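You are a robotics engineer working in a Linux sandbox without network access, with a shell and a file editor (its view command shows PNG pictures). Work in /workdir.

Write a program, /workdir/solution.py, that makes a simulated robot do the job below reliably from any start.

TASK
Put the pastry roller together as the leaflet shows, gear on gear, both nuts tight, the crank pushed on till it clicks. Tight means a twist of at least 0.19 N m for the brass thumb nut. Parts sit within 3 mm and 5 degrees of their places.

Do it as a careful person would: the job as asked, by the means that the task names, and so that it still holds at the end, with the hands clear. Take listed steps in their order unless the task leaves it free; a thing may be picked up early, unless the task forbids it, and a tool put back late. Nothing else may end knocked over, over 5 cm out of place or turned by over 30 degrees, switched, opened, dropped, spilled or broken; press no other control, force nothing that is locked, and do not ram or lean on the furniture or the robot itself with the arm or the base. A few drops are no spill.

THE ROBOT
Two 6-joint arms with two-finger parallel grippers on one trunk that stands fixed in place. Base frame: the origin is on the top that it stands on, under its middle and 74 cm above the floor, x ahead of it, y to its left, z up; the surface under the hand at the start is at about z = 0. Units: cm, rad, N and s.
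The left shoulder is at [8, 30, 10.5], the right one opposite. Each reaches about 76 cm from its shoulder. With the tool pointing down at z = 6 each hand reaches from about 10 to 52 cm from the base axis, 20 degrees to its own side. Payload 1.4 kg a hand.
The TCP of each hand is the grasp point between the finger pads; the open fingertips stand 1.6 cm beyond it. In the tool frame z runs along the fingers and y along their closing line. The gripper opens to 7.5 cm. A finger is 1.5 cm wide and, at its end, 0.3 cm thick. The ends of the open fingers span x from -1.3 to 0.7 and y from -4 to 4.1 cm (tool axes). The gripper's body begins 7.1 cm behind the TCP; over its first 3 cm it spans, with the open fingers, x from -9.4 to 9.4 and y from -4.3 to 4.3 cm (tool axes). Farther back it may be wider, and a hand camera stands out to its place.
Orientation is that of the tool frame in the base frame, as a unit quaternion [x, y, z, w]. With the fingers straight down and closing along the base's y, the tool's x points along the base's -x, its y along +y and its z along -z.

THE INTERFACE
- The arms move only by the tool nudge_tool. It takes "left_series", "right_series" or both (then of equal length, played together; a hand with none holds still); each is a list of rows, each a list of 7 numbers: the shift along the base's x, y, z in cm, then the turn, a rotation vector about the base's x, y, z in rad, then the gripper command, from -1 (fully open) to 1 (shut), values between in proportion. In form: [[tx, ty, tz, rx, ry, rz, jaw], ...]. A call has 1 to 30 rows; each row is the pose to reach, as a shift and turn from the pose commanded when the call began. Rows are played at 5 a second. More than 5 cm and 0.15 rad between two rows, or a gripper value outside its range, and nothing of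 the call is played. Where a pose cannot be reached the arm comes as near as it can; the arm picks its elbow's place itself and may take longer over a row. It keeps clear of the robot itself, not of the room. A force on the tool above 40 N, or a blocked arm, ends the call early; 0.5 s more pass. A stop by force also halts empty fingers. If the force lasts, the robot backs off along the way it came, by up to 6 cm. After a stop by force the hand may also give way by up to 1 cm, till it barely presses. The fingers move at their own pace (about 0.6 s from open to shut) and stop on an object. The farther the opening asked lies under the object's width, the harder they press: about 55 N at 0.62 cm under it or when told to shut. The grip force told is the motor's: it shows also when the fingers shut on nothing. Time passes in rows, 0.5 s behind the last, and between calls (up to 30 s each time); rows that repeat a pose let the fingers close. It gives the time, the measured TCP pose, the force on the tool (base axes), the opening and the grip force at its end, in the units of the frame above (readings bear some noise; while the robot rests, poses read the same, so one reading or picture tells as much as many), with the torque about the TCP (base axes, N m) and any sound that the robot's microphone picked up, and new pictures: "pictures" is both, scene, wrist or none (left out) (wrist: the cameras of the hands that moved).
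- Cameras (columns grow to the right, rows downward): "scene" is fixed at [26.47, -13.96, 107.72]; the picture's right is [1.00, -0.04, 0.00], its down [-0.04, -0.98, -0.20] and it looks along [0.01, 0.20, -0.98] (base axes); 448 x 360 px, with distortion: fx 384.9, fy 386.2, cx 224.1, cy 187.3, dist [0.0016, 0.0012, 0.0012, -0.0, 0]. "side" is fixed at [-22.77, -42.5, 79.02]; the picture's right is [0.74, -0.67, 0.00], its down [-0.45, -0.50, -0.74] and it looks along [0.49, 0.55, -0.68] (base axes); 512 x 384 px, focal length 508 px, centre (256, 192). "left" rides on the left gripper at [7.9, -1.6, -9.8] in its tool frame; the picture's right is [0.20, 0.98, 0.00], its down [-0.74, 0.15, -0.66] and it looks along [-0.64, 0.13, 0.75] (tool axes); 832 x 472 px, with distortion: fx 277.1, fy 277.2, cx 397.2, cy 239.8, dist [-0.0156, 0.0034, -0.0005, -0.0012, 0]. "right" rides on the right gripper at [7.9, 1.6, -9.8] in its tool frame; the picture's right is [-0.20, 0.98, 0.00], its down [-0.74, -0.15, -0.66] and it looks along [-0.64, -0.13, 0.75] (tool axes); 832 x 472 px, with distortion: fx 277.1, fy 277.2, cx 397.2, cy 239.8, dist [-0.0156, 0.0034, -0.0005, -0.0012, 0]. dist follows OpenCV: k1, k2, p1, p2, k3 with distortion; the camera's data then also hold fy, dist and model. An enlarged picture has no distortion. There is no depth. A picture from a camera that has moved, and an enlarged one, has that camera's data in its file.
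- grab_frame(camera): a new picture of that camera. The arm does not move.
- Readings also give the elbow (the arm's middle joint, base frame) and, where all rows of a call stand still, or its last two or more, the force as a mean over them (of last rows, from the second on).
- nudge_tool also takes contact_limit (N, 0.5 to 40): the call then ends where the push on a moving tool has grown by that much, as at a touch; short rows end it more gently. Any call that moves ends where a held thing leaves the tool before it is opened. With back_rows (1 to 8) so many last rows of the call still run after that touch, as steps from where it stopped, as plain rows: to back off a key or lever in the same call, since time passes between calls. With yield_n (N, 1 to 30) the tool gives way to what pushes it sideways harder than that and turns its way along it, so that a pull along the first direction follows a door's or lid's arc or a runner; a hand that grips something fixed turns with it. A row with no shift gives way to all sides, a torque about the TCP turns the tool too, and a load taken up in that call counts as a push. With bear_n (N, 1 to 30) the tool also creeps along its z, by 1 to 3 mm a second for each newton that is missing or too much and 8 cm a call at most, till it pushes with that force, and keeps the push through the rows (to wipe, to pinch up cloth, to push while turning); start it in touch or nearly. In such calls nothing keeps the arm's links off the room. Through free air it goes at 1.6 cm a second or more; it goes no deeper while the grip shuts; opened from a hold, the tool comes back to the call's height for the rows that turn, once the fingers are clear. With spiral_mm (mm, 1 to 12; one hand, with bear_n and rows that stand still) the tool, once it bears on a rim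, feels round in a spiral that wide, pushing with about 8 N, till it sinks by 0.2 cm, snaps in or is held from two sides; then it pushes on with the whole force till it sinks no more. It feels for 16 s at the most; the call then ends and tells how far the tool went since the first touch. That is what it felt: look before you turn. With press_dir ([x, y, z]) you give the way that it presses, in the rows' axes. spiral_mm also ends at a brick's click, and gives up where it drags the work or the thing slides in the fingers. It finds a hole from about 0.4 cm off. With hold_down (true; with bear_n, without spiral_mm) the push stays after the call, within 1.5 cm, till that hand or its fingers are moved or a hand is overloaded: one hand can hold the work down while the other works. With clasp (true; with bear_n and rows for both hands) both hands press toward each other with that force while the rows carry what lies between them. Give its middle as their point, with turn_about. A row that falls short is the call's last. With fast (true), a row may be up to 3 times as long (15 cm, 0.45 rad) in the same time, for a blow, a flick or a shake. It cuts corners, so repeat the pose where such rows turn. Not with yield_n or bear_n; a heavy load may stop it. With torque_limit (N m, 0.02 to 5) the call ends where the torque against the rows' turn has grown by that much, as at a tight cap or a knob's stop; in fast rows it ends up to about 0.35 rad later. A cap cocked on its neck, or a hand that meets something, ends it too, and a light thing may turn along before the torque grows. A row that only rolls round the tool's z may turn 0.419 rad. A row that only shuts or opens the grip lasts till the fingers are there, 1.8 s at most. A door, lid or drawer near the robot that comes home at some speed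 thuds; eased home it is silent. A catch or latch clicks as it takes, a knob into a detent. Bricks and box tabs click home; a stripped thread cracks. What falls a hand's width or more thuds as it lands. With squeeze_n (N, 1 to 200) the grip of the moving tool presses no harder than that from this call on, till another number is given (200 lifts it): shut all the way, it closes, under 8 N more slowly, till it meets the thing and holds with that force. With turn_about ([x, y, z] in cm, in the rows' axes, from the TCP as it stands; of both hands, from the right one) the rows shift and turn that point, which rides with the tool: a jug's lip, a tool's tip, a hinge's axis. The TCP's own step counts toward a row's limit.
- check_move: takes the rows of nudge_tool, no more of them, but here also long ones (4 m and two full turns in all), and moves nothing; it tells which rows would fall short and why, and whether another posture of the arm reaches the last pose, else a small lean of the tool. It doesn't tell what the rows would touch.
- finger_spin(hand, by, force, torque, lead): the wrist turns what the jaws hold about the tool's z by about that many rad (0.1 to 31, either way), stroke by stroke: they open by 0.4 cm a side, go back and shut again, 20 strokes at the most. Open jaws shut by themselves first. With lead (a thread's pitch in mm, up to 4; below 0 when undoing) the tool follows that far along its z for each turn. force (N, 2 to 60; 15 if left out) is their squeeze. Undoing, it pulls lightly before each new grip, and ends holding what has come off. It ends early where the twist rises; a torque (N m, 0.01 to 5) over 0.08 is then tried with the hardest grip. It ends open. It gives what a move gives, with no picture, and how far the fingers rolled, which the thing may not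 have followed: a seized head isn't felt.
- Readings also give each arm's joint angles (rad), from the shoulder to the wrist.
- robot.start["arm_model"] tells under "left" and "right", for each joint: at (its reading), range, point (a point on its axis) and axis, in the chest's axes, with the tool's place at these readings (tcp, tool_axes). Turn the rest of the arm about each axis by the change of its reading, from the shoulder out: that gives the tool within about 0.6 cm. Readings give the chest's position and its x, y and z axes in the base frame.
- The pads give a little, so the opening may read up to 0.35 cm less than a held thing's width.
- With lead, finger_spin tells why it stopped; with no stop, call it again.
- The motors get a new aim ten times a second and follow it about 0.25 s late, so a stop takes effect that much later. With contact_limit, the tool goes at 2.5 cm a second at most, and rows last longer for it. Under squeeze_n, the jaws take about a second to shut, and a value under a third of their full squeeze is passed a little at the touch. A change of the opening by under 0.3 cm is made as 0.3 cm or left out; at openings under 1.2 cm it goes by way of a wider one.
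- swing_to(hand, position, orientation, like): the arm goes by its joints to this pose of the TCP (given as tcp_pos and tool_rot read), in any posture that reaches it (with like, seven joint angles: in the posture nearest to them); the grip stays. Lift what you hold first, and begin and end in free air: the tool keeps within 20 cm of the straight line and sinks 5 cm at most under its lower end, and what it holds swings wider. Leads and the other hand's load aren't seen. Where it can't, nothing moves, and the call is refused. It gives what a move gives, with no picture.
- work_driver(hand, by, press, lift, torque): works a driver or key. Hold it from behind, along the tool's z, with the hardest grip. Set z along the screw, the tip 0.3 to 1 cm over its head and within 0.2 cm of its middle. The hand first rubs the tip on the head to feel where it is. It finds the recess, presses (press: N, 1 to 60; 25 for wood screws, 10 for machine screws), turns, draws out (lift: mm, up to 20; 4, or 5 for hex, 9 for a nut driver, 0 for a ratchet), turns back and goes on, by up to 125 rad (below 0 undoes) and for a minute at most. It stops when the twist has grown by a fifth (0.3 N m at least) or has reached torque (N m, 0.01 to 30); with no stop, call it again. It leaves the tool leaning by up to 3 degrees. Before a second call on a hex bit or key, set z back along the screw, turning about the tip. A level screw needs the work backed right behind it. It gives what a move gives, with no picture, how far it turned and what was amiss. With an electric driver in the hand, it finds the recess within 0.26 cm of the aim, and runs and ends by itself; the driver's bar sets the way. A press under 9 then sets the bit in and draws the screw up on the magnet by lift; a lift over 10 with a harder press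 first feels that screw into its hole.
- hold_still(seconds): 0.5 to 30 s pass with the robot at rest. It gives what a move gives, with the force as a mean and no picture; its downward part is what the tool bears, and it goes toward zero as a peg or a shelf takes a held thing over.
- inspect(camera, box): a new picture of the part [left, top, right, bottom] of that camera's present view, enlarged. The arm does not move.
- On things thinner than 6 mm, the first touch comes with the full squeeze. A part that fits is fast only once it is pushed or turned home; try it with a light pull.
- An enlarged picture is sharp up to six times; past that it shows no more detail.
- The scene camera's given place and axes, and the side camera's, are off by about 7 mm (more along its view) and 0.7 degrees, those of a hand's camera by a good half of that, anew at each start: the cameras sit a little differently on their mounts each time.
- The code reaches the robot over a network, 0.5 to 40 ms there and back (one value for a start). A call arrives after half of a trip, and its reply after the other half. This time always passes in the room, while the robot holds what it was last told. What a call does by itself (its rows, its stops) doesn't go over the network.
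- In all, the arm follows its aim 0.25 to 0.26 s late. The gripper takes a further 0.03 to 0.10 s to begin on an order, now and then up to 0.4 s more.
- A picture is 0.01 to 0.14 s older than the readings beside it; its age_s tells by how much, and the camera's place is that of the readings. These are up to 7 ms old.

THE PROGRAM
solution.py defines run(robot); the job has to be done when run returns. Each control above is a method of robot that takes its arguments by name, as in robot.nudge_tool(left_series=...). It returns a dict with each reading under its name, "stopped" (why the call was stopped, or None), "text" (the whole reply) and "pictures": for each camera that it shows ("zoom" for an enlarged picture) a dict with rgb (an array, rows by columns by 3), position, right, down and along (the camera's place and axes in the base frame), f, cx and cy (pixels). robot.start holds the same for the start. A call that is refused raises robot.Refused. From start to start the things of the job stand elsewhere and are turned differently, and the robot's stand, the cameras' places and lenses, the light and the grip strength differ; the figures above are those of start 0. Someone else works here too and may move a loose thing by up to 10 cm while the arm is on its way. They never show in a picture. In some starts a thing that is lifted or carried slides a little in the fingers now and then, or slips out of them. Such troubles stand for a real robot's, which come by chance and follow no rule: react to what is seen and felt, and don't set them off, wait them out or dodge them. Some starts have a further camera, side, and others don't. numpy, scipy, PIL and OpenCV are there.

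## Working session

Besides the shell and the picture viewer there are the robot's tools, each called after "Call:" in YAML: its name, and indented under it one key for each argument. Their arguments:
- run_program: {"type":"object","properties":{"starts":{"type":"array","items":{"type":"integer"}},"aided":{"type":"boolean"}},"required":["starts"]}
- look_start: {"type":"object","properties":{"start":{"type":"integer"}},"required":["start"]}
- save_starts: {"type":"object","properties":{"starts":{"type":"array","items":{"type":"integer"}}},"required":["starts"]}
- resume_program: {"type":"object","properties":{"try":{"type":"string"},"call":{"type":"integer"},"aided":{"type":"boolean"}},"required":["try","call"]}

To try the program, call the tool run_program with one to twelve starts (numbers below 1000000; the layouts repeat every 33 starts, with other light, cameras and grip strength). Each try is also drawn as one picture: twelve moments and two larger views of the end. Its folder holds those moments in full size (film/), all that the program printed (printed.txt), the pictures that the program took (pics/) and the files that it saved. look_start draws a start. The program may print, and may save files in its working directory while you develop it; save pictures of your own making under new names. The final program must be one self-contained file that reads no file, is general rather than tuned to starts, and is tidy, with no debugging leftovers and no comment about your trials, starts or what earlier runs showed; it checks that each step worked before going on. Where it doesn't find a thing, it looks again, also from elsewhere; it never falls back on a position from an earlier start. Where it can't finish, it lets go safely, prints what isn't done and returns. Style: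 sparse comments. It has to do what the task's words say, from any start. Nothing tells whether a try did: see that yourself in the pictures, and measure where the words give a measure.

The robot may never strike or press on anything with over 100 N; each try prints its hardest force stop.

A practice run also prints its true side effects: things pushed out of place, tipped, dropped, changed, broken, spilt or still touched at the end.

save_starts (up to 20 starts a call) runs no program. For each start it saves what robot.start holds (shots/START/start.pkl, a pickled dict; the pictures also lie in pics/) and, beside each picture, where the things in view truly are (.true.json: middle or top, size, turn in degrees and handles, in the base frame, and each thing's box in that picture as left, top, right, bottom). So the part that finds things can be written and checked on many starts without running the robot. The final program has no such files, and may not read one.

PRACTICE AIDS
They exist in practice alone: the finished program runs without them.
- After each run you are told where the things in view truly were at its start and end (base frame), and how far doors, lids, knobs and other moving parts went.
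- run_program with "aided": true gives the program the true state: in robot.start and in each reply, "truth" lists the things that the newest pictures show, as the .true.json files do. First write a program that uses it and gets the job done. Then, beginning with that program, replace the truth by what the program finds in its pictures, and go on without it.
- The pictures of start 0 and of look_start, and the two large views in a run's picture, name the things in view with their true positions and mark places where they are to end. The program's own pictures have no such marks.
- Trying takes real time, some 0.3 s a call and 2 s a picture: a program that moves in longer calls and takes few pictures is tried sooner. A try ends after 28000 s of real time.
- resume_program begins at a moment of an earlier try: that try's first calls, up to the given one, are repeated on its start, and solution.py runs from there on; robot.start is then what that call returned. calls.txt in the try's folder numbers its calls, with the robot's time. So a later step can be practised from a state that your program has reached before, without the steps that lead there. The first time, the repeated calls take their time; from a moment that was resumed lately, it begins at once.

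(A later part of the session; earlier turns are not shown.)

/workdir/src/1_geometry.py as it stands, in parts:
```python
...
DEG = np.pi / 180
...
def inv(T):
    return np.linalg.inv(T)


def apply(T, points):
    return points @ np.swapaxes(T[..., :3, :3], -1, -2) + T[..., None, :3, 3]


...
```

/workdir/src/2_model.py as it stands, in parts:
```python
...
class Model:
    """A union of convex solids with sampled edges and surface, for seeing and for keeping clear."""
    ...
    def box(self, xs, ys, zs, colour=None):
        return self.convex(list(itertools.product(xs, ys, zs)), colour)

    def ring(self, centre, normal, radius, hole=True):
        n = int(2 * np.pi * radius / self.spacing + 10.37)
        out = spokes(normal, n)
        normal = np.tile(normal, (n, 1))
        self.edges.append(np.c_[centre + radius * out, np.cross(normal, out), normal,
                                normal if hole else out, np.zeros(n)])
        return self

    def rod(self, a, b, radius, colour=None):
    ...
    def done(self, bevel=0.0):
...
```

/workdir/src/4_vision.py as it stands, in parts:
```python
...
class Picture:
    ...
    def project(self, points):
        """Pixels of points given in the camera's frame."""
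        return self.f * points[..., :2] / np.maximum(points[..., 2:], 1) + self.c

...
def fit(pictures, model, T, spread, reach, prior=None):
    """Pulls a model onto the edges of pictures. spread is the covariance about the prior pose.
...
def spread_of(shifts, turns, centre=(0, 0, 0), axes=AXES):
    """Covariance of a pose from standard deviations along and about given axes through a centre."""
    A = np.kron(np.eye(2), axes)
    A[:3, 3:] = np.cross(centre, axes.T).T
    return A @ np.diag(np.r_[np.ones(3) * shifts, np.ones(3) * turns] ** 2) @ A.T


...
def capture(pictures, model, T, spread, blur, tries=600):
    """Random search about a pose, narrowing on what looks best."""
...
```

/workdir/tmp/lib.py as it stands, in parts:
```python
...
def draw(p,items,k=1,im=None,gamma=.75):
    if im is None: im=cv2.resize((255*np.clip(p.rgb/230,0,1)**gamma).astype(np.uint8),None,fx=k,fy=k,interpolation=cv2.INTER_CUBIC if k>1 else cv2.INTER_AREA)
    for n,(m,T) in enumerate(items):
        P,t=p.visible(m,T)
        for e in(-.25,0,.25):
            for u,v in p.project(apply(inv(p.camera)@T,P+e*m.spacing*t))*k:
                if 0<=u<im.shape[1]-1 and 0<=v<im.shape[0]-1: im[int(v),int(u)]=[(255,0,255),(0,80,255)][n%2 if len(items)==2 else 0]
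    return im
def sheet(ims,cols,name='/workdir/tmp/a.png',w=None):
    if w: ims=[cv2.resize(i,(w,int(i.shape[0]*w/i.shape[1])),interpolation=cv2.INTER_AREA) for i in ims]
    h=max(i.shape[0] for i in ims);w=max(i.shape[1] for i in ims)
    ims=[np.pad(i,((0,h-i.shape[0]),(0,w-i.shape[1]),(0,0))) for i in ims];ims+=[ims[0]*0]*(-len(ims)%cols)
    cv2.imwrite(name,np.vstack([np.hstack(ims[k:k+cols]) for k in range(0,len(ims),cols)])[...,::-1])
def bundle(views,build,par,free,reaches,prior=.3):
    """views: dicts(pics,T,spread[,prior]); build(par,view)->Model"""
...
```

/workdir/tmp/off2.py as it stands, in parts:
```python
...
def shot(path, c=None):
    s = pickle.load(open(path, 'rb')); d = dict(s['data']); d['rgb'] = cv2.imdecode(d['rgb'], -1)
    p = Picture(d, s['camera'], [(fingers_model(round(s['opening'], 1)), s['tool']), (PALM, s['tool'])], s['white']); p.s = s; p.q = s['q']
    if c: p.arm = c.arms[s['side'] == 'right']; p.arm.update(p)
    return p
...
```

```bash
cd /workdir && cat tmp/dev_base.py tmp/dev_run.py tmp/off2.py tmp/lib.py tmp/v.py tmp/sub.py tmp/lay.py tmp/t4.py; ls tmp runs; tail -60 solution.py
```

```text
# ---- development only
import pickle, time, os, traceback
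np.set_printoptions(precision=2, suppress=True, linewidth=200)
NAMES={'brass bearing':'bearing','spacer block':'spacer','pressure block':'pressure block','long-axle roller':'long roller','short-axle roller':'short roller','feed table':'feed table','cheek cap':'cap','crank':'crank','brass thumb nut':'nut','dough roller frame':'frame'}
LOG = {'calls': 0, 'time': 0.0, 'pics': [], 'truth': None}
_call, _look = Cell.call, Arm.look
def call(self, name, **kw):
    r = _call(self, name, **kw); LOG['calls'] += 1; before = LOG['time']; LOG['time'] = r.get('time', LOG['time'])
    if name == 'nudge_tool':
        n = len(kw.get('left_series') or kw.get('right_series'))
        extra = [l for l in r['text'].split('\n') if l.strip() and not l.startswith(('left_', 'right_', 'time:', 'chest', 'truth'))]
        extra = [l for l in extra if 'joints allow' not in l]; keys = {k: r[k] for k in r if not k.startswith(('left', 'right', 'chest')) and k not in ('stopped', 'text', 'time', 'truth', 'pictures')}
        if LOG['time'] - before < n * .2 + .35 or extra or keys: say('  note', n, round(LOG['time'] - before, 2), extra, keys)
    for k, p in (r.get('pictures') or {}).items(): LOG['last'] = p
    if r.get('truth'): LOG['truth'] = r['truth']
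    if r.get('stopped') or 'ound' in str(r.get('text'))and 'sound' in str(r.get('text')).lower(): say('  !', name, r.get('stopped'), [l for l in r['text'].split('\n') if 'sound' in l.lower()])
    return r
def look(self, *a, **k):
    p = _look(self, *a, **k); n = len(LOG['pics']); LOG['pics'].append(n); p.number = LOG['calls']
    os.makedirs('shots', exist_ok=True)
    d = dict(LOG['last']); d['rgb'] = cv2.imencode('.png', np.asarray(d['rgb'], np.uint8))[1]
    pickle.dump(dict(data=d, side=self.side, q=self.q, opening=self.opening, camera=self.camera, tool=self.tool, white=self.white, truth=LOG['last'] and LOG['truth'],
        held=self.held and (self.held.kind.name, self.grip), things=[(t.kind.name, t.pose) for t in [self.cell.frame] + self.cell.parts if t and t is not self.held]), open('shots/%04d.pkl' % LOG['calls'], 'wb'))
    return p
Cell.call, Arm.look = call, look
T0 = time.time()
def say(*a): print('[%d %.0fs %.0f]' % (LOG['calls'], LOG['time'], time.time() - T0), *a, flush=True)
def save(c, name=''):
    th = lambda t: {**{k: v for k, v in t.__dict__.items() if k not in ('kind', 'model')}, 'kind': t.kind.name}
    keep = 'errors goal aim lead trim width grip hold_width white given_mount used lens base'.split()
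    st = dict(frame=th(c.frame), trays=[th(t) for t in c.trays], parts=[th(t) for t in c.parts], calls=LOG['calls'],
              arms=[{**{k: getattr(a, k) for k in keep}, 'q': a.q, 'opening': a.opening, 'held': a.held and c.parts.index(a.held)} for a in c.arms])
    pickle.dump(st, open('state_%d.pkl' % LOG['calls'], 'wb')); say('saved', name)
def restore(robot, path):
    st = pickle.load(open(path, 'rb')); now = robot.start
    class Fake: start = pickle.load(open('/workdir/shots/0/start.pkl', 'rb'))
    c = Cell(Fake); c.robot = robot; c.fixtures = [TRUNK, FAR_SIDE]; LOG['calls'] = st['calls']
    def th(d):
        t = Thing(KINDS[d['kind']], d['pose']); t.__dict__.update({k: v for k, v in d.items() if k != 'kind'}); return t
    c.frame, c.trays, c.parts = th(st['frame']), [th(d) for d in st['trays']], [th(d) for d in st['parts']]
    for a, d in zip(c.arms, st['arms']):
        a.__dict__.update(d); a.calibrate(a.errors); a.held = None if d['held'] is None else c.parts[d['held']]
        a.housing = camera_model(a.given_mount); a.finger_sighting = True
    return c

def truth(c, *names):
    t = c.call('grab_frame', camera='scene').get('truth') or []
    t = t if isinstance(t, list) else t['things']
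    F = [x for x in t if 'frame' in x['name']]
    if F:
        F = flat(*F[0]['centre'][:2], F[0]['yaw'] * DEG)
        print('   TRUE', '; '.join(f"{x['name'][-9:]} {apply(inv(F), np.array([x['centre']]))[0].round(1)} {x.get('foot_top_z')} t{x.get('tilt')}" for x in t if x['name'] in NAMES and np.all(np.abs(apply(inv(F), np.array([x['centre']]))[0][:2]) < (20, 8)) and 'frame' not in x['name']))

def run(robot):
    c = Cell(robot); t0 = time.process_time()
    try:
        c.survey()
    finally:
        save(c); say('cpu', time.process_time() - t0, [len(a.sightings) for a in c.arms], c.frame.pose[:2, 3], round(heading(c.frame.pose) / DEG, 1))
        print(' '.join(f'{t.kind.name[:5]}{t.centre[:2].round(0).astype(int)}{t.score:.2f}' for t in c.trays + c.parts))
exec(open('/workdir/tmp/lib.py').read())
class Fake: start = pickle.load(open('/workdir/shots/0/start.pkl', 'rb'))
def state(path):
    st = pickle.load(open(path, 'rb'))
    c = Cell(Fake); c.fixtures = [TRUNK, FAR_SIDE]
    def th(d):
        t = Thing(KINDS[d['kind']], d['pose']); t.__dict__.update({k: v for k, v in d.items() if k != 'kind'}); return t
    c.frame, c.trays, c.parts = th(st['frame']), [th(d) for d in st['trays']], [th(d) for d in st['parts']]
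    for a, d in zip(c.arms, st['arms']):
        a.__dict__.update(d); a.calibrate(a.errors); a.held = None if d['held'] is None else c.parts[d['held']]
        a.housing = camera_model(a.given_mount)
    return c
def shot(path, c=None):
    s = pickle.load(open(path, 'rb')); d = dict(s['data']); d['rgb'] = cv2.imdecode(d['rgb'], -1)
    p = Picture(d, s['camera'], [(fingers_model(round(s['opening'], 1)), s['tool']), (PALM, s['tool'])], s['white']); p.s = s; p.q = s['q']
    if c: p.arm = c.arms[s['side'] == 'right']; p.arm.update(p)
    return p
def laststate(run): return sorted(glob.glob(f'/workdir/runs/{run}/state_*.pkl'), key=lambda f: int(f.split('_')[-1][:-4]))
import pickle,sys,os,time,glob
for f in sorted(glob.glob('/workdir/src/[1-9]*.py')): exec(compile(open(f).read(),f,'exec'))
np.set_printoptions(precision=3,suppress=True,linewidth=200)
Model.halo=getattr(Model,'halo',.05)
def draw(p,items,k=1,im=None,gamma=.75):
    if im is None: im=cv2.resize((255*np.clip(p.rgb/230,0,1)**gamma).astype(np.uint8),None,fx=k,fy=k,interpolation=cv2.INTER_CUBIC if k>1 else cv2.INTER_AREA)
    for n,(m,T) in enumerate(items):
        P,t=p.visible(m,T)
        for e in(-.25,0,.25):
            for u,v in p.project(apply(inv(p.camera)@T,P+e*m.spacing*t))*k:
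                if 0<=u<im.shape[1]-1 and 0<=v<im.shape[0]-1: im[int(v),int(u)]=[(255,0,255),(0,80,255)][n%2 if len(items)==2 else 0]
    return im
def sheet(ims,cols,name='/workdir/tmp/a.png',w=None):
    if w: ims=[cv2.resize(i,(w,int(i.shape[0]*w/i.shape[1])),interpolation=cv2.INTER_AREA) for i in ims]
    h=max(i.shape[0] for i in ims);w=max(i.shape[1] for i in ims)
    ims=[np.pad(i,((0,h-i.shape[0]),(0,w-i.shape[1]),(0,0))) for i in ims];ims+=[ims[0]*0]*(-len(ims)%cols)
    cv2.imwrite(name,np.vstack([np.hstack(ims[k:k+cols]) for k in range(0,len(ims),cols)])[...,::-1])
def bundle(views,build,par,free,reaches,prior=.3):
    """views: dicts(pics,T,spread[,prior]); build(par,view)->Model"""
    par0=dict(par);nv=len(views)
    for reach in reaches:
        rows=[];cache={}
        for vi,v in enumerate(views):
            v.setdefault('prior',v['T'].copy())
            for p in v['pics']:
                key=getattr(p,'key',0)
                if key not in cache: cache[key]=(build(par,key),[build({**par,k:par[k]+1e-6},key) for k in free])
                m,ms=cache[key];T=v['T'];eye=(inv(T)@p.camera)[:3,3]
                e=edge_equations(p,m,T,reach)
                if e is None: continue
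                allp,_=outline(m.edges,eye);P,_=p.visible(m,T)
                from scipy.spatial import cKDTree
                D=[]
                for m2 in ms:
                    q,_=outline(m2.edges,eye);d,i=cKDTree(q).query(P);dp=(q[i]-P)/1e-6;dp[d>1e-4]=0;D.append(np.sum(dp*e[0][:,:3],1))
                J=np.zeros((len(P),6*nv+len(free)));J[:,6*vi:6*vi+6]=e[0]
                if free: J[:,6*nv:]=np.array(D).T
                rows.append((J,e[1],e[2]))
        J,r,c=map(np.concatenate,zip(*rows));B=np.zeros((J.shape[1],)*2);off=np.zeros(J.shape[1])
        for vi,v in enumerate(views): B[6*vi:6*vi+6,6*vi:6*vi+6]=np.linalg.inv(v['spread']);off[6*vi:6*vi+6]=twist(inv(v['prior'])@v['T'])
        for j,k in enumerate(free): B[6*nv+j,6*nv+j]=1/prior**2;off[6*nv+j]=par[k]-par0[k]
        x=np.zeros(len(off))
        for width in(6,4,3,2,2,2):
            w=c/(1+((r-J@x)/width)**2)**2;H=J.T*w@J+B;x=np.linalg.solve(H,J.T*w@r-B@off)
        for vi,v in enumerate(views): v['T']=v['T']@untwist(x[6*vi:6*vi+6])
        for j,k in enumerate(free): par[k]+=x[6*nv+j]
    sd=np.sqrt(np.diag(np.linalg.inv(H)))[6*nv:]
    print('med',np.median(np.abs(r[c>0])).round(2),'found',(w.sum()/c.sum()).round(2),' '.join(f'{k}={par[k]:.3f}±{s:.3f}' for k,s in zip(free,sd)))
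def say(*a): print(*a)
exec(open('/workdir/tmp/off2.py').read())
run=sys.argv[1];ims=[]
for n in sys.argv[3:]:
    p=shot('/workdir/runs/%s/shots/%04d.pkl'%(run,int(n)));s=p.s
    items=[(KINDS[k].model,T) for k,T in s['things']]
    if s['held']: items.append((KINDS[s['held'][0]].model,s['tool']@s['held'][1]))
    k=int(sys.argv[2].split('x')[0])/p.size[0];im=None
    for it in items if 'n' not in sys.argv[2] else []:
        p.blockers=[o for o in items if o is not it];im=draw(p,[it],k,im)
    ims.append(draw(p,[],k,im))
sheet(ims,int(sys.argv[2].split('x')[1][0]))
def sub(f,*pairs):
    s=open(f).read()
    for a,b in zip(pairs[::2],pairs[1::2]):
        assert a in s,(f,a); s=s.replace(a,b)
    open(f,'w').write(s)
def cut(f,a,b,new):
    s=open(f).read();i=s.index(a);j=s.index(b,i) if b else len(s);open(f,'w').write(s[:i]+new+s[j:])
import json
def layout(c,s):
    t=sum([json.load(open(f))['things'] for f in glob.glob(f'/workdir/shots/{s}/pics/*.true.json')],[])
    d={x['name']:x for x in t};P=lambda n,o=0:flat(*d[n]['centre'][:2],(d[n]['yaw']+o)*DEG)
    c.frame.pose=P('dough roller frame');dy=-30 if c.frame.pose[1,3]<-10 else 10 if s==6 else 0
    wide=P('cream tray',90) if 'cream tray' in d else P('long-axle roller')@shift(-1.3,.7,0) if 'long-axle roller' in d else flat(32,-19+dy,0)
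    c.trays=[Thing(KINDS['wide tray'],wide),Thing(KINDS['narrow tray'],P('grey tray',90) if 'grey tray' in d else flat(34,37+dy,0))]
    return d,dy
exec(open('/workdir/tmp/off2.py').read()); exec(open('/workdir/src/7_frame.py').read()); exec(open('/workdir/tmp/lay.py').read())
c=state(laststate('013_start0')[-1]);c.parts=[]
for s in range(33):
    d,dy=layout(c,s)
    t0=time.time()
    try: r=frame_route(c)
    except Failed: print(s,'fail'); continue
    print(s,d['dough roller frame']['centre'][:2],d['dough roller frame']['yaw'],''.join(str(n) for n,_ in r),r and (r[-1][1][:2,3].round(),round(heading(r[-1][1])/DEG)),round(time.time()-t0,1))
runs:
002_start1
004_start0
005_start0
006_start0
007_start2
007_start9
008_start0
009_start0
009_start18
010_start0
010_start18
010_start25
010_start6
011_start1
011_start12
011_start21
011_start29
011_start5
011_start6
012_start5
012_start6
013_start0
013_start29
014_start0
015_start0
016_start0
017_start0
018_start0
019_start0
020_start0
021_start0
022_start0
023_start0
024_start0
025_start0
026_start0

tmp:
a.png
b.png
cal.pkl
cal2.pkl
cal_010_start0.pkl
cal_010_start18.pkl
cal_010_start25.pkl
cal_010_start6.pkl
cal_011_start1.pkl
cal_011_start12.pkl
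cal_011_start21.pkl
cal_011_start29.pkl
cal_011_start5.pkl
cal_011_start6.pkl
cal_012_start5.pkl
cal_012_start6.pkl
dev_base.py
dev_run.py
dev_survey.py
exA.py
f_cal.py
f_cal2.py
f_finger.py
f_frame.py
f_frame2.py
f_parts.py
f_roller.py
f_roller2.py
f_roller3.py
f_roller4.py
f_sock.py
f_table.py
f_table2.py
lay.py
lib.py
o1.py
o2.py
o3.py
o4.py
o5.py
o6.py
o7.py
o8.py
o_cal.py
off.py
off2.py
p0
p1
scenes0.png
scenes1.png
scenes2.png
selfrows.pkl
sub.py
t1.py
t2.py
t3.py
t4.py
t5.py
t6.py
t7.py
t8.py
top.log
v.py
views.pkl
views2.pkl
x1.py
x2.py
def call(self, name, **kw):
    r = _call(self, name, **kw); LOG['calls'] += 1; before = LOG['time']; LOG['time'] = r.get('time', LOG['time'])
    if name == 'nudge_tool':
        n = len(kw.get('left_series') or kw.get('right_series'))
        extra = [l for l in r['text'].split('\n') if l.strip() and not l.startswith(('left_', 'right_', 'time:', 'chest', 'truth'))]
        extra = [l for l in extra if 'joints allow' not in l]; keys = {k: r[k] for k in r if not k.startswith(('left', 'right', 'chest')) and k not in ('stopped', 'text', 'time', 'truth', 'pictures')}
        if LOG['time'] - before < n * .2 + .35 or extra or keys: say('  note', n, round(LOG['time'] - before, 2), extra, keys)
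    for k, p in (r.get('pictures') or {}).items(): LOG['last'] = p
    if r.get('truth'): LOG['truth'] = r['truth']
    if r.get('stopped') or 'ound' in str(r.get('text'))and 'sound' in str(r.get('text')).lower(): say('  !', name, r.get('stopped'), [l for l in r['text'].split('\n') if 'sound' in l.lower()])
    return r
def look(self, *a, **k):
    p = _look(self, *a, **k); n = len(LOG['pics']); LOG['pics'].append(n); p.number = LOG['calls']
    os.makedirs('shots', exist_ok=True)
    d = dict(LOG['last']); d['rgb'] = cv2.imencode('.png', np.asarray(d['rgb'], np.uint8))[1]
    pickle.dump(dict(data=d, side=self.side, q=self.q, opening=self.opening, camera=self.camera, tool=self.tool, white=self.white, truth=LOG['last'] and LOG['truth'],
        held=self.held and (self.held.kind.name, self.grip), things=[(t.kind.name, t.pose) for t in [self.cell.frame] + self.cell.parts if t and t is not self.held]), open('shots/%04d.pkl' % LOG['calls'], 'wb'))
    return p
Cell.call, Arm.look = call, look
T0 = time.time()
def say(*a): print('[%d %.0fs %.0f]' % (LOG['calls'], LOG['time'], time.time() - T0), *a, flush=True)
def save(c, name=''):
    th = lambda t: {**{k: v for k, v in t.__dict__.items() if k not in ('kind', 'model')}, 'kind': t.kind.name}
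    keep = 'errors goal aim lead trim width grip hold_width white given_mount used lens base'.split()
    st = dict(frame=th(c.frame), trays=[th(t) for t in c.trays], parts=[th(t) for t in c.parts], calls=LOG['calls'],
              arms=[{**{k: getattr(a, k) for k in keep}, 'q': a.q, 'opening': a.opening, 'held': a.held and c.parts.index(a.held)} for a in c.arms])
    pickle.dump(st, open('state_%d.pkl' % LOG['calls'], 'wb')); say('saved', name)
def restore(robot, path):
    st = pickle.load(open(path, 'rb')); now = robot.start
    class Fake: start = pickle.load(open('/workdir/shots/0/start.pkl', 'rb'))
    c = Cell(Fake); c.robot = robot; c.fixtures = [TRUNK, FAR_SIDE]; LOG['calls'] = st['calls']
    def th(d):
        t = Thing(KINDS[d['kind']], d['pose']); t.__dict__.update({k: v for k, v in d.items() if k != 'kind'}); return t
    c.frame, c.trays, c.parts = th(st['frame']), [th(d) for d in st['trays']], [th(d) for d in st['parts']]
    for a, d in zip(c.arms, st['arms']):
        a.__dict__.update(d); a.calibrate(a.errors); a.held = None if d['held'] is None else c.parts[d['held']]
        a.housing = camera_model(a.given_mount); a.finger_sighting = True
    return c

def truth(c, *names):
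    t = c.call('grab_frame', camera='scene').get('truth') or []
    t = t if isinstance(t, list) else t['things']
    F = [x for x in t if 'frame' in x['name']]
    if F:
        F = flat(*F[0]['centre'][:2], F[0]['yaw'] * DEG)
        print('   TRUE', '; '.join(f"{x['name'][-9:]} {apply(inv(F), np.array([x['centre']]))[0].round(1)} {x.get('foot_top_z')} t{x.get('tilt')}" for x in t if x['name'] in NAMES and np.all(np.abs(apply(inv(F), np.array([x['centre']]))[0][:2]) < (20, 8)) and 'frame' not in x['name']))

def run(robot):
    c = restore(robot, '/workdir/runs/025_start0/state_759.pkl')
    nut = [p for p in c.parts if p.kind.name == 'nut' and p.pose[2, 3] > 5][0]; nut.seat = SEATS[11].pose; c.place_frame(c.frame.pose)
    try:
        seat = SEATS[12]
        arm, twin = fetch(c, seat)
        insert(c, arm, seat, twin); truth(c)
        tighten(c, arm, seat); truth(c); save(c)
        seat = SEATS[13]
        arm, twin = fetch(c, seat); save(c); say(twin)
        push_on(c, arm, seat, twin)
    finally:
        truth(c); save(c)
```

```bash
cd /workdir && ls runs/026_start0 runs/026_start0/shots pics tmp/p0 | head -80; cat tmp/t8.py; tail -80 runs/026_start0/printed.txt
```

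```text
tmp/p0

pics:

runs/026_start0:
calls.txt
film
film.png
pics
printed.txt
shots
solution.py
state_845.pkl
state_868.pkl
state_927.pkl

runs/026_start0/shots:
0761.pkl
0765.pkl
0768.pkl
0770.pkl
0778.pkl
0782.pkl
0822.pkl
0839.pkl
0848.pkl
0852.pkl
0862.pkl
0867.pkl
0872.pkl
0874.pkl
0879.pkl
0881.pkl
0887.pkl
0889.pkl
0895.pkl
0897.pkl
0903.pkl
0905.pkl
0910.pkl
0912.pkl
0926.pkl
exec(open('/workdir/tmp/off2.py').read())
ims=[]
for n in (852,867,862,848):
    p=shot('runs/026_start0/shots/%04d.pkl'%n); s=p.s
    T=s['tool']@s['held'][1] if s['held'] else [T for k,T in s['things'] if k=='crank'][0]
    T,_,f=fit([p],CRANK,T,spread_of(.3,2*DEG),.3); print(f)
    im=draw(p,[(CRANK,T)],2.0)
    u=p.project(apply(inv(p.camera)@T,CRANK.points))*2; lo=u.min(0).astype(int).clip(20)-20; hi=u.max(0).astype(int)+20
    im=im[lo[1]:hi[1],lo[0]:hi[0]]; ims.append(cv2.resize(im,(620,int(620*im.shape[0]/im.shape[1])),interpolation=cv2.INTER_AREA))
sheet(ims,2)
 [0. 0. 0. 1.]]
[871 1912s 954]     learn [-0.12 -0.09  0.03] [ 2.81  3.8  -2.49 -3.76 -1.8   8.38] [0. 0. 0. 0. 0. 0.]
[872 1912s 955] see_held 0.46 [ 0.04 -0.03 -0.06  0.11 -0.36  0.37]
[872 1912s 955] see_frame 0.75 [ 0.16 -0.15 -0.   -0.01 -0.01 -0.07]
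[873 1915s 959]     learn [-0.21 -0.01 -0.08] [-2.29  0.96 -5.05 -2.49  1.33 -0.76] [ 2.25  3.04 -1.99 -3.   -1.44  6.7 ]
[874 1915s 960] see_held 0.53 [ 0.04 -0.03 -0.   -0.01 -0.    0.51]
[874 1915s 960] see_frame 0.0 [ 0. -0.  0.  0. -0. -0.]
[875 1919s 964]     learn [-0.07 -0.1  -0.03] [ 3.28  0.62 -1.79 -1.51 -0.42  3.84] [ 0.42  3.81 -6.03 -5.   -0.38  6.09]
[876 1922s 969]     learn [-0.    0.01 -0.01] [ 0.33  0.9  -1.3   1.98 -0.17 -4.62] [ 3.04  4.31 -7.46 -6.21 -0.71  9.16]
[876 1922s 969] before [ 1.88  0.03 -0.02 -0.04 -0.05 -0.28]
[877 1924s 973] after [ 1.31 -0.25  0.09 -0.14 -0.91  0.72]
[878 1927s 985] trembled [ 1.31 -0.22  0.05 -0.32 -1.2   0.32]
[879 1927s 986] see_held 0.75 [-0.03  0.02 -0.12  0.38 -1.1  -0.22]
[879 1927s 986] see_frame 0.0 [ 0. -0.  0.  0. -0. -0.]
[879 1927s 986] stuck [ 1.28 -0.2  -0.08  0.06 -2.3   0.1 ]
[880 1931s 991]     learn [0.06 0.15 0.17] [-3.25  2.09  5.51 -2.75 -2.1  -5.28] [ 3.2   4.76 -8.11 -5.22 -0.8   6.85]
[881 1931s 992] see_held 0.4 [ 0.02 -0.03  0.05  0.57  0.88  0.06]
[881 1931s 992] see_frame 0.0 [ 0. -0.  0.  0. -0. -0.]
[882 1934s 996]     learn [-0.02 -0.11 -0.1 ] [ 3.76  0.25 -4.41  3.87  0.58  1.71] [ 0.6   6.44 -3.71 -7.42 -2.48  2.63]
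[883 1938s 1000]     learn [-0.08  0.   -0.03] [-0.57  0.35 -1.7  -1.66 -0.46  1.72] [ 3.61  6.64 -7.23 -4.32 -2.02  4.  ]
[884 1941s 1004]     learn [-0.05  0.02 -0.  ] [-2.66 -2.2   1.39 -3.36  2.19 -0.37] [ 3.33  6.81 -8.08 -5.15 -2.25  4.86]
[884 1941s 1004] before [1.91 0.04 0.01 0.16 0.25 0.12]
[885 1943s 1008] after [ 1.29 -0.13  0.02  0.04 -0.87  0.57]
[886 1946s 1020] trembled [ 1.3  -0.23  0.02 -0.12 -0.9   0.48]
[887 1946s 1020] see_held 0.67 [-0.02  0.01 -0.05 -0.24 -0.75  0.14]
[887 1946s 1020] see_frame 0.0 [ 0. -0.  0.  0. -0. -0.]
[887 1946s 1020] stuck [ 1.28 -0.23 -0.03 -0.36 -1.65  0.63]
[888 1950s 1026]     learn [0.06 0.02 0.1 ] [-0.11  1.12  3.02 -1.71 -0.58  4.29] [ 2.27  5.93 -7.53 -6.5  -1.37  4.71]
[889 1950s 1026] see_held 0.38 [ 0.03 -0.03 -0.    0.61  0.42  0.11]
[889 1950s 1026] see_frame 0.0 [ 0. -0.  0.  0. -0. -0.]
[890 1953s 1030]     learn [ 0.06  0.04 -0.05] [-1.43 -7.1   4.61 -1.27  0.98 -4.87] [ 2.18  6.83 -5.11 -7.86 -1.83  8.14]
[891 1956s 1034]     learn [0.02 0.05 0.02] [-0.66  0.87  0.22  0.82 -1.34 -1.18] [ 1.03  1.15 -1.43 -8.88 -1.05  4.25]
[892 1960s 1038]     learn [ 0.   -0.04 -0.06] [ 2.49 -1.91 -0.64  0.28 -1.76  6.27] [ 0.7   1.58 -1.32 -8.47 -1.72  3.66]
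[892 1960s 1038] before [ 1.88 -0.04 -0.08  0.19  0.01  0.22]
[893 1962s 1042] after [ 1.28 -0.16  0.07 -0.42 -1.03  0.68]
[894 1965s 1054] trembled [ 1.3  -0.13 -0.02 -0.26 -1.    0.42]
[895 1965s 1055] see_held 0.56 [ 0.02  0.01 -0.05  0.97  0.55  0.14]
[895 1965s 1055] see_frame 0.0 [ 0. -0.  0.  0. -0. -0.]
[895 1965s 1055] stuck [ 1.32 -0.12 -0.07  0.7  -0.45  0.57]
[896 1968s 1061]     learn [-0.07 -0.03  0.03] [ 1.03  5.53 -3.7   1.04 -0.51 -0.75] [ 1.69  0.82 -1.58 -8.35 -2.42  6.17]
[897 1968s 1061] see_held 0.43 [ 0.01 -0.01  0.09 -0.66  0.28  0.14]
[897 1968s 1061] see_frame 0.46 [ 0.04 -0.05 -0.   -0.05 -0.04 -0.02]
[898 1972s 1066]     learn [ 0.05 -0.    0.04] [-1.31  0.25  1.06  0.25  2.38  1.49] [ 2.52  5.25 -4.53 -7.52 -2.83  5.57]
[899 1975s 1070]     learn [ 0.13 -0.08  0.04] [ 3.13 -0.64  2.18  1.99  1.54  1.54] [ 1.47  5.44 -3.68 -7.32 -0.93  6.75]
[900 1979s 1073]     learn [0.01 0.01 0.  ] [ 0.69 -0.61  0.85 -0.24 -1.29 -1.04] [ 3.04  5.12 -2.6  -6.33 -0.16  7.52]
[900 1979s 1073] before [ 1.9   0.01 -0.01  0.07 -0.05 -0.1 ]
[901 1980s 1078] after [ 1.27 -0.03 -0.04  0.22 -0.52  0.9 ]
[902 1984s 1089] trembled [ 1.27 -0.08 -0.11  0.16 -1.04  0.35]
[903 1984s 1090] see_held 0.66 [-0.02  0.02 -0.16  0.4  -1.35 -0.23]
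[903 1984s 1090] see_frame 0.0 [ 0.  0. -0. -0.  0.  0.]
[903 1984s 1090] stuck [ 1.24 -0.06 -0.28  0.57 -2.39  0.12]
[904 1987s 1097]     learn [-0.04  0.    0.02] [-0.72 -0.56  1.19 -2.98  0.4  -0.29] [ 3.32  4.88 -2.25 -6.42 -0.68  7.11]
[905 1987s 1097] see_held 0.39 [ 0.01 -0.03  0.12 -0.07  0.9   0.09]
[905 1987s 1097] see_frame 0.9 [-0.01 -0.08 -0.01 -0.09  0.    0.17]
[906 1991s 1102]     learn [-0.09 -0.04 -0.06] [ 1.06 -0.08 -2.58 -0.87 -0.35  0.79] [ 2.74  4.43 -1.3  -8.81 -0.35  6.87]
[907 1994s 1105]     learn [ 0.01  0.04 -0.04] [ 0.33  0.86 -1.89  2.99 -2.64  0.18] [ 3.59  4.36 -3.36 -9.5  -0.63  7.5 ]
[907 1994s 1105] before [ 1.94  0.   -0.06  0.02 -0.17 -0.  ]
[908 1996s 1109] after [ 1.28 -0.1   0.1  -0.22 -0.65  0.43]
[909 1999s 1122] trembled [ 1.32 -0.11 -0.05 -0.   -0.93  0.44]
[910 1999s 1123] see_held 0.56 [ 0.08 -0.03  0.04 -0.47  0.26  0.96]
[910 1999s 1123] see_frame 0.0 [-0.  0.  0.  0.  0. -0.]
[910 1999s 1123] stuck [ 1.4  -0.14 -0.   -0.48 -0.68  1.39]
[911 2003s 1129]     learn [0.06 0.03 0.13] [-2.19  1.13  3.88 -2.18  2.38 -2.56] [ 3.75  4.79 -4.3  -8.01 -1.95  7.59]
[912 2003s 1129] see_held 0.46 [-0.06  0.04  0.05 -0.55  0.11 -0.77]
[912 2003s 1129] see_frame 0.0 [-0.  0.  0.  0.  0. -0.]
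[913 2007s 1134]     learn [ 0.1  -0.05 -0.04] [ 1.72  1.36 -2.6   6.08  1.04  2.27] [ 2.    5.7  -1.2  -9.75 -0.05  5.54]
[914 2010s 1138]     learn [-0.08  0.03 -0.02] [ 0.44  1.11 -1.68 -0.71 -2.82 -0.82] [ 3.38  6.78 -3.29 -4.89  0.78  7.36]
[915 2013s 1142]     learn [ 0.02  0.02 -0.04] [-0.69  0.74 -2.    3.35  0.09 -1.84] [ 3.6   7.34 -4.12 -5.24 -0.63  6.95]
[915 2013s 1142] before [ 1.92 -0.   -0.03 -0.07 -0.05 -0.07]
[916 2015s 1146] after [ 1.14  0.04 -0.14  0.24 -0.5   0.61]
[917 2017s 1152] on [ 0.43  0.09 -0.29  0.8  -0.83  0.45]
[918 2018s 1155] push 4 [-0.29  0.22 -0.08  0.91  0.72 -0.17] [1.7, 3.1, -1.8] 2.08
[919 2018s 1158] push 8 [-0.4   0.26 -0.05  0.85  1.04 -0.18] [4.4, 5.9, -1.6] 2.08
[920 2019s 1162] push 12 [-0.53  0.33 -0.04  0.94  1.38 -0.28] [4.3, 8.1, -3.0] 2.08
[921 2020s 1165]   note 2 0.9 ['heard: snap'] {'heard': 'snap'}
[921 2020s 1165] push 16 [-0.76  0.4   0.01  1.02  1.87 -0.62] [6.4, 14.0, -4.2] 2.08
[922 2021s 1169] push 20 [-0.88  0.47  0.03  1.06  2.12 -0.97] [6.6, 15.9, -4.3] 2.08
[923 2023s 1176] eased [-0.25  0.14 -0.11  0.5   0.73 -0.16]
   TRUE s bearing [-8.5  1.9  7.1] [6.2, 8.0] t0; s bearing [8.5 2.  7.1] [6.2, 8.0] t0; cer block [-8.5  1.9  9.9] [8.0, 11.8] t0; cer block [8.6 2.1 9.9] [8.0, 11.8] t0; ure block [ 8.5  2.  12.5] [11.8, 13.2] t0; ure block [-8.6  2.  12.5] [11.8, 13.2] t0; le roller [0.6 2.  7.4] [5.3, 9.5] t90; le roller [-0.7  2.  11.2] [9.1, 13.3] t90; eed table [ 0.  -4.1  5.3] [1.5, 9.0] t0; cheek cap [ 8.5  2.  13.8] [13.2, 14.3] t0; cheek cap [-8.5  2.1 13.8] [13.2, 14.3] t0; crank [14.2  2.1  5.2] [1.9, 8.5] t90; thumb nut [ 8.5  4.5 15.1] [14.3, 15.9] t0; thumb nut [-8.5  4.4 15.1] [14.3, 15.9] t0
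[927 2026s 1183] saved 
```

View /workdir/start0/pics/000_side.png

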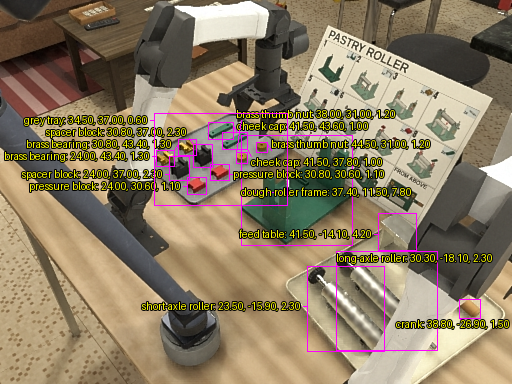

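```bash
cd /workdir && ls runs/00[2-6]*/pics | head -60; ls runs/026_start0/film; python tmp/v.py 026_start0 620x2 848 852 862 867 872 897; cat runs/026_start0/printed.txt | sed -n 1,200p | grep -n "FETCH\|confirm\|gripped\|see_held" | head -30
```

```text
runs/002_start1/pics:
000_left.json
000_left.png
000_right.json
000_right.png
000_scene.json
000_scene.png
000_side.json
000_side.png

runs/004_start0/pics:
000_left.json
000_left.png
000_right.json
000_right.png
000_scene.json
000_scene.png
000_side.json
000_side.png
001_zoom.json
001_zoom.png
002_zoom.json
002_zoom.png
003_zoom.json
003_zoom.png
004_zoom.json
004_zoom.png
005_zoom.json
005_zoom.png
006_zoom.json
006_zoom.png
007_zoom.json
007_zoom.png
008_zoom.json
008_zoom.png
009_zoom.json
009_zoom.png
010_zoom.json
010_zoom.png

runs/005_start0/pics:
000_left.json
000_left.png
000_right.json
000_right.png
000_scene.json
000_scene.png
000_side.json
000_side.png
005_left.json
005_left.png
006_zoom.json
006_zoom.png
009_left.json
009_left.png
010_zoom.json
010_zoom.png
014_left.json
014_left.png
015_zoom.json
00_1467s.png
01_1545s.png
02_1627s.png
03_1627s.png
04_1677s.png
05_1718s.png
06_1811s.png
07_1829s.png
08_1927s.png
09_1927s.png
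10_2026s.png
11_2026s.png
1:[759 0s 564] FETCH nut left [-0.3   0.17  1.87] [ 0.21 -0.12 -0.97] [  0.   0. -60.] False cpu 0.0
2:[761 1682s 568] confirm nut 0.69 1.03 [-0.13  0.04  0.06  0.   -0.   -0.  ]
5:[764 1691s 576] gripped 2.5 [ 0.   -0.05  0.12]
6:[765 1691s 576] see_held 0.74 [ 0.02 -0.06 -0.02 -0.22 -0.11 -0.01]
8:[768 1698s 588] see_held 0.7 [-0.01  0.   -0.    0.16  0.37 -0.  ]
11:[770 1702s 594] see_held 0.68 [-0.01  0.    0.01 -0.11 -0.24 -0.  ]
42:[845 1829s 872] FETCH crank right [4.7 4.4 1. ] [-0.  0. -1.] [0. 0. 0.] (array([12.28, -3.49]), np.float64(-138.54544540367317)) cpu 1.3
43:[848 1839s 880] confirm crank 0.48 0.78 [-0.14 -0.07 -0.19 -0.    0.    0.  ]
46:[851 1848s 886] gripped 2.08 [0.06 0.1  0.13]
47:[852 1848s 887] see_held 0.57 [ 0.01  0.04  0.06 -0.47 -0.04 -0.19]
50:[858 1867s 907] FETCH crank left [4.7 4.4 1. ] [ 0.  0. -1.] [0. 0. 0.] False cpu 0.1
51:[862 1880s 918] confirm crank 0.4 0.8 [ 0.23 -0.23 -0.1   0.    0.   -0.  ]
55:[866 1893s 929] gripped 2.08 [-0.04  0.01 -0.09]
56:[867 1893s 929] see_held 0.42 [-0.14  0.07  0.11  0.57  1.33 -1.06]
63:[872 1912s 955] see_held 0.46 [ 0.04 -0.03 -0.06  0.11 -0.36  0.37]
66:[874 1915s 960] see_held 0.53 [ 0.04 -0.03 -0.   -0.01 -0.    0.51]
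73:[879 1927s 986] see_held 0.75 [-0.03  0.02 -0.12  0.38 -1.1  -0.22]
77:[881 1931s 992] see_held 0.4 [ 0.02 -0.03  0.05  0.57  0.88  0.06]
85:[887 1946s 1020] see_held 0.67 [-0.02  0.01 -0.05 -0.24 -0.75  0.14]
89:[889 1950s 1026] see_held 0.38 [ 0.03 -0.03 -0.    0.61  0.42  0.11]
97:[895 1965s 1055] see_held 0.56 [ 0.02  0.01 -0.05  0.97  0.55  0.14]
101:[897 1968s 1061] see_held 0.43 [ 0.01 -0.01  0.09 -0.66  0.28  0.14]
109:[903 1984s 1090] see_held 0.66 [-0.02  0.02 -0.16  0.4  -1.35 -0.23]
113:[905 1987s 1097] see_held 0.39 [ 0.01 -0.03  0.12 -0.07  0.9   0.09]
120:[910 1999s 1123] see_held 0.56 [ 0.08 -0.03  0.04 -0.47  0.26  0.96]
124:[912 2003s 1129] see_held 0.46 [-0.06  0.04  0.05 -0.55  0.11 -0.77]
```

View /workdir/tmp/a.png

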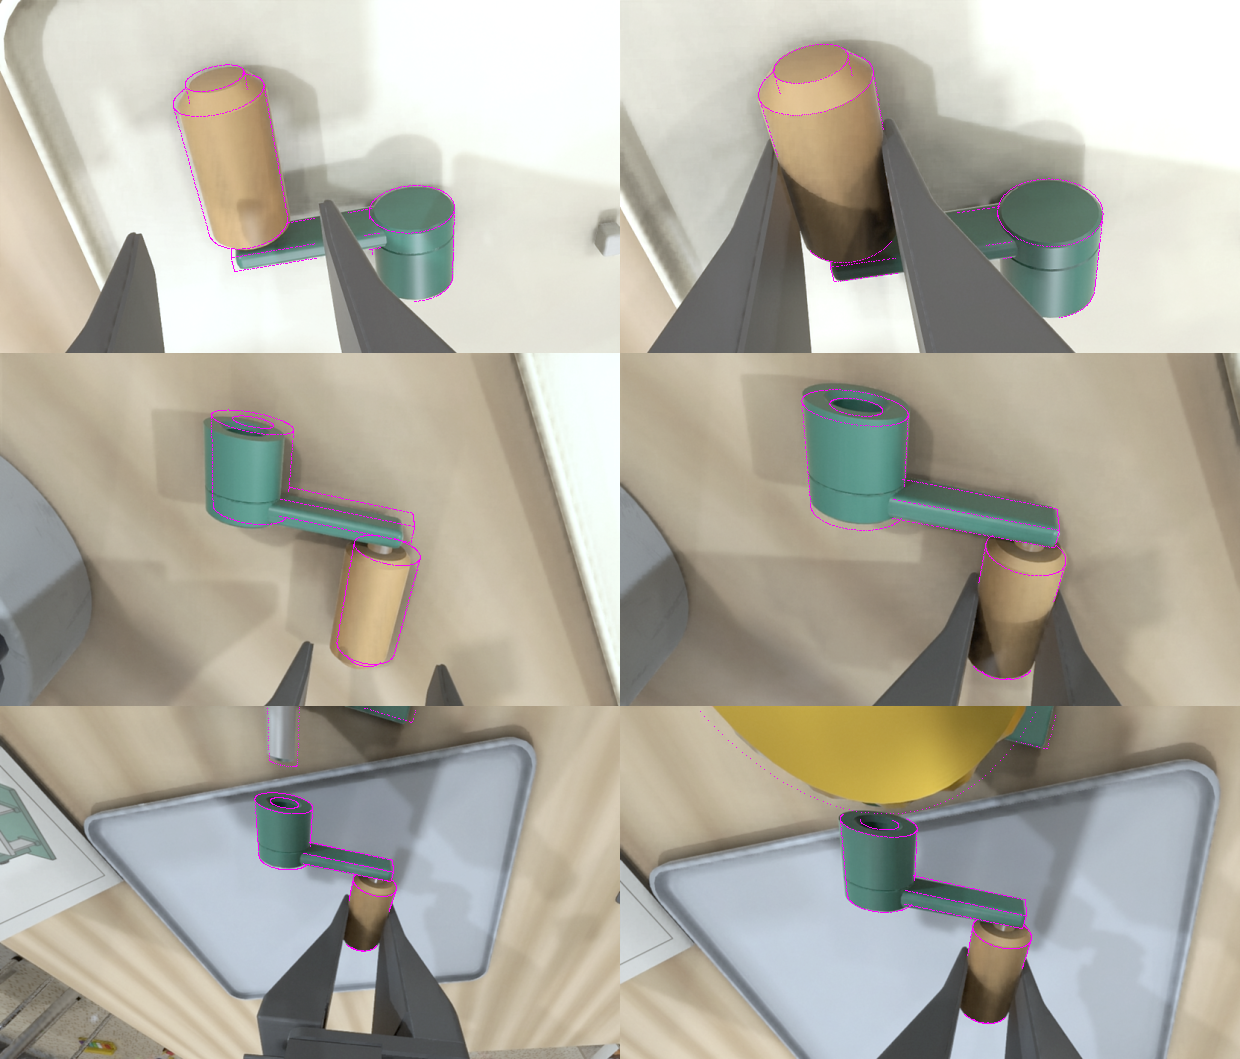

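```bash
cd /workdir && cat > tmp/t8.py <<'E'
exec(open('/workdir/tmp/off2.py').read())
def build(p,key=0):
    m = Model(0.12,'green').rod((0,0,0),(p['hub'],0,0),p['r']).rod((2,0,0),(p['end'],0,0),p['r2']).box((p['x0'],p['x1']),(0,p['len']),(-p['w'],p['w']))
    m.rod((p['h0'],p['y'],0),(p['h1'],p['y'],0),1.1,'wood').rod((p['e0'],p['y'],0),(p['e1'],p['y'],0),p['r3'],'wood')
    return m.ring(0*X,-X,p['bore']).done()
par=dict(hub=2.28,r=1.1,end=2.4,r2=1.0,x0=1.7,x1=2.2,len=5,w=.59,h0=2.8,h1=6.6,y=4.4,e0=2.45,e1=7,r3=.7,bore=.55)
views=[]
for n in (848,852,862,867,872,879,887,903,910,926):
    p=shot('runs/026_start0/shots/%04d.pkl'%n); s=p.s
    T=s['tool']@s['held'][1] if s['held'] else [T for k,T in s['things'] if k=='crank'][0]
    if n==926: continue
    m=build(par);sp=spread_of(.3,2*DEG)
    T=capture([p],m,T,sp,.3);T,_,f=fit([p],m,T,sp,.2); print(n,f)
    views.append(dict(pics=[p],T=T,spread=sp))
bundle(views,build,par,list(par),[.15,.1,.07,.05,.05,.04],.15)
ims=[];m=build(par)
for v in views[:6]:
    p=v['pics'][0];T=v['T'];k=2.5
    im=draw(p,[(m,T)],k)
    u=p.project(apply(inv(p.camera)@T,m.points))*k; lo=u.min(0).astype(int).clip(20)-20; hi=u.max(0).astype(int)+20
    im=im[lo[1]:hi[1],lo[0]:hi[0]]; ims.append(cv2.resize(im,(500,int(500*im.shape[0]/im.shape[1])),interpolation=cv2.INTER_AREA))
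sheet(ims,3)
E
OMP_NUM_THREADS=1 python tmp/t8.py
```

```text
848 0.5210766359149666
852 0.5623752770099463
862 0.4452729041653285
867 0.420516865846346
872 0.4767138382325761
879 0.36866465566582673
887 0.39307766278593614
903 0.3364884697662615
910 0.38221004881591186
med 0.45 found 0.76 hub=2.351±0.008 r=1.099±0.003 end=2.415±0.008 r2=1.019±0.005 x0=1.767±0.007 x1=2.270±0.008 len=4.952±0.012 w=0.620±0.005 h0=2.824±0.010 h1=6.640±0.019 y=4.416±0.010 e0=2.433±0.011 e1=7.047±0.019 r3=0.702±0.005 bore=0.681±0.008
```

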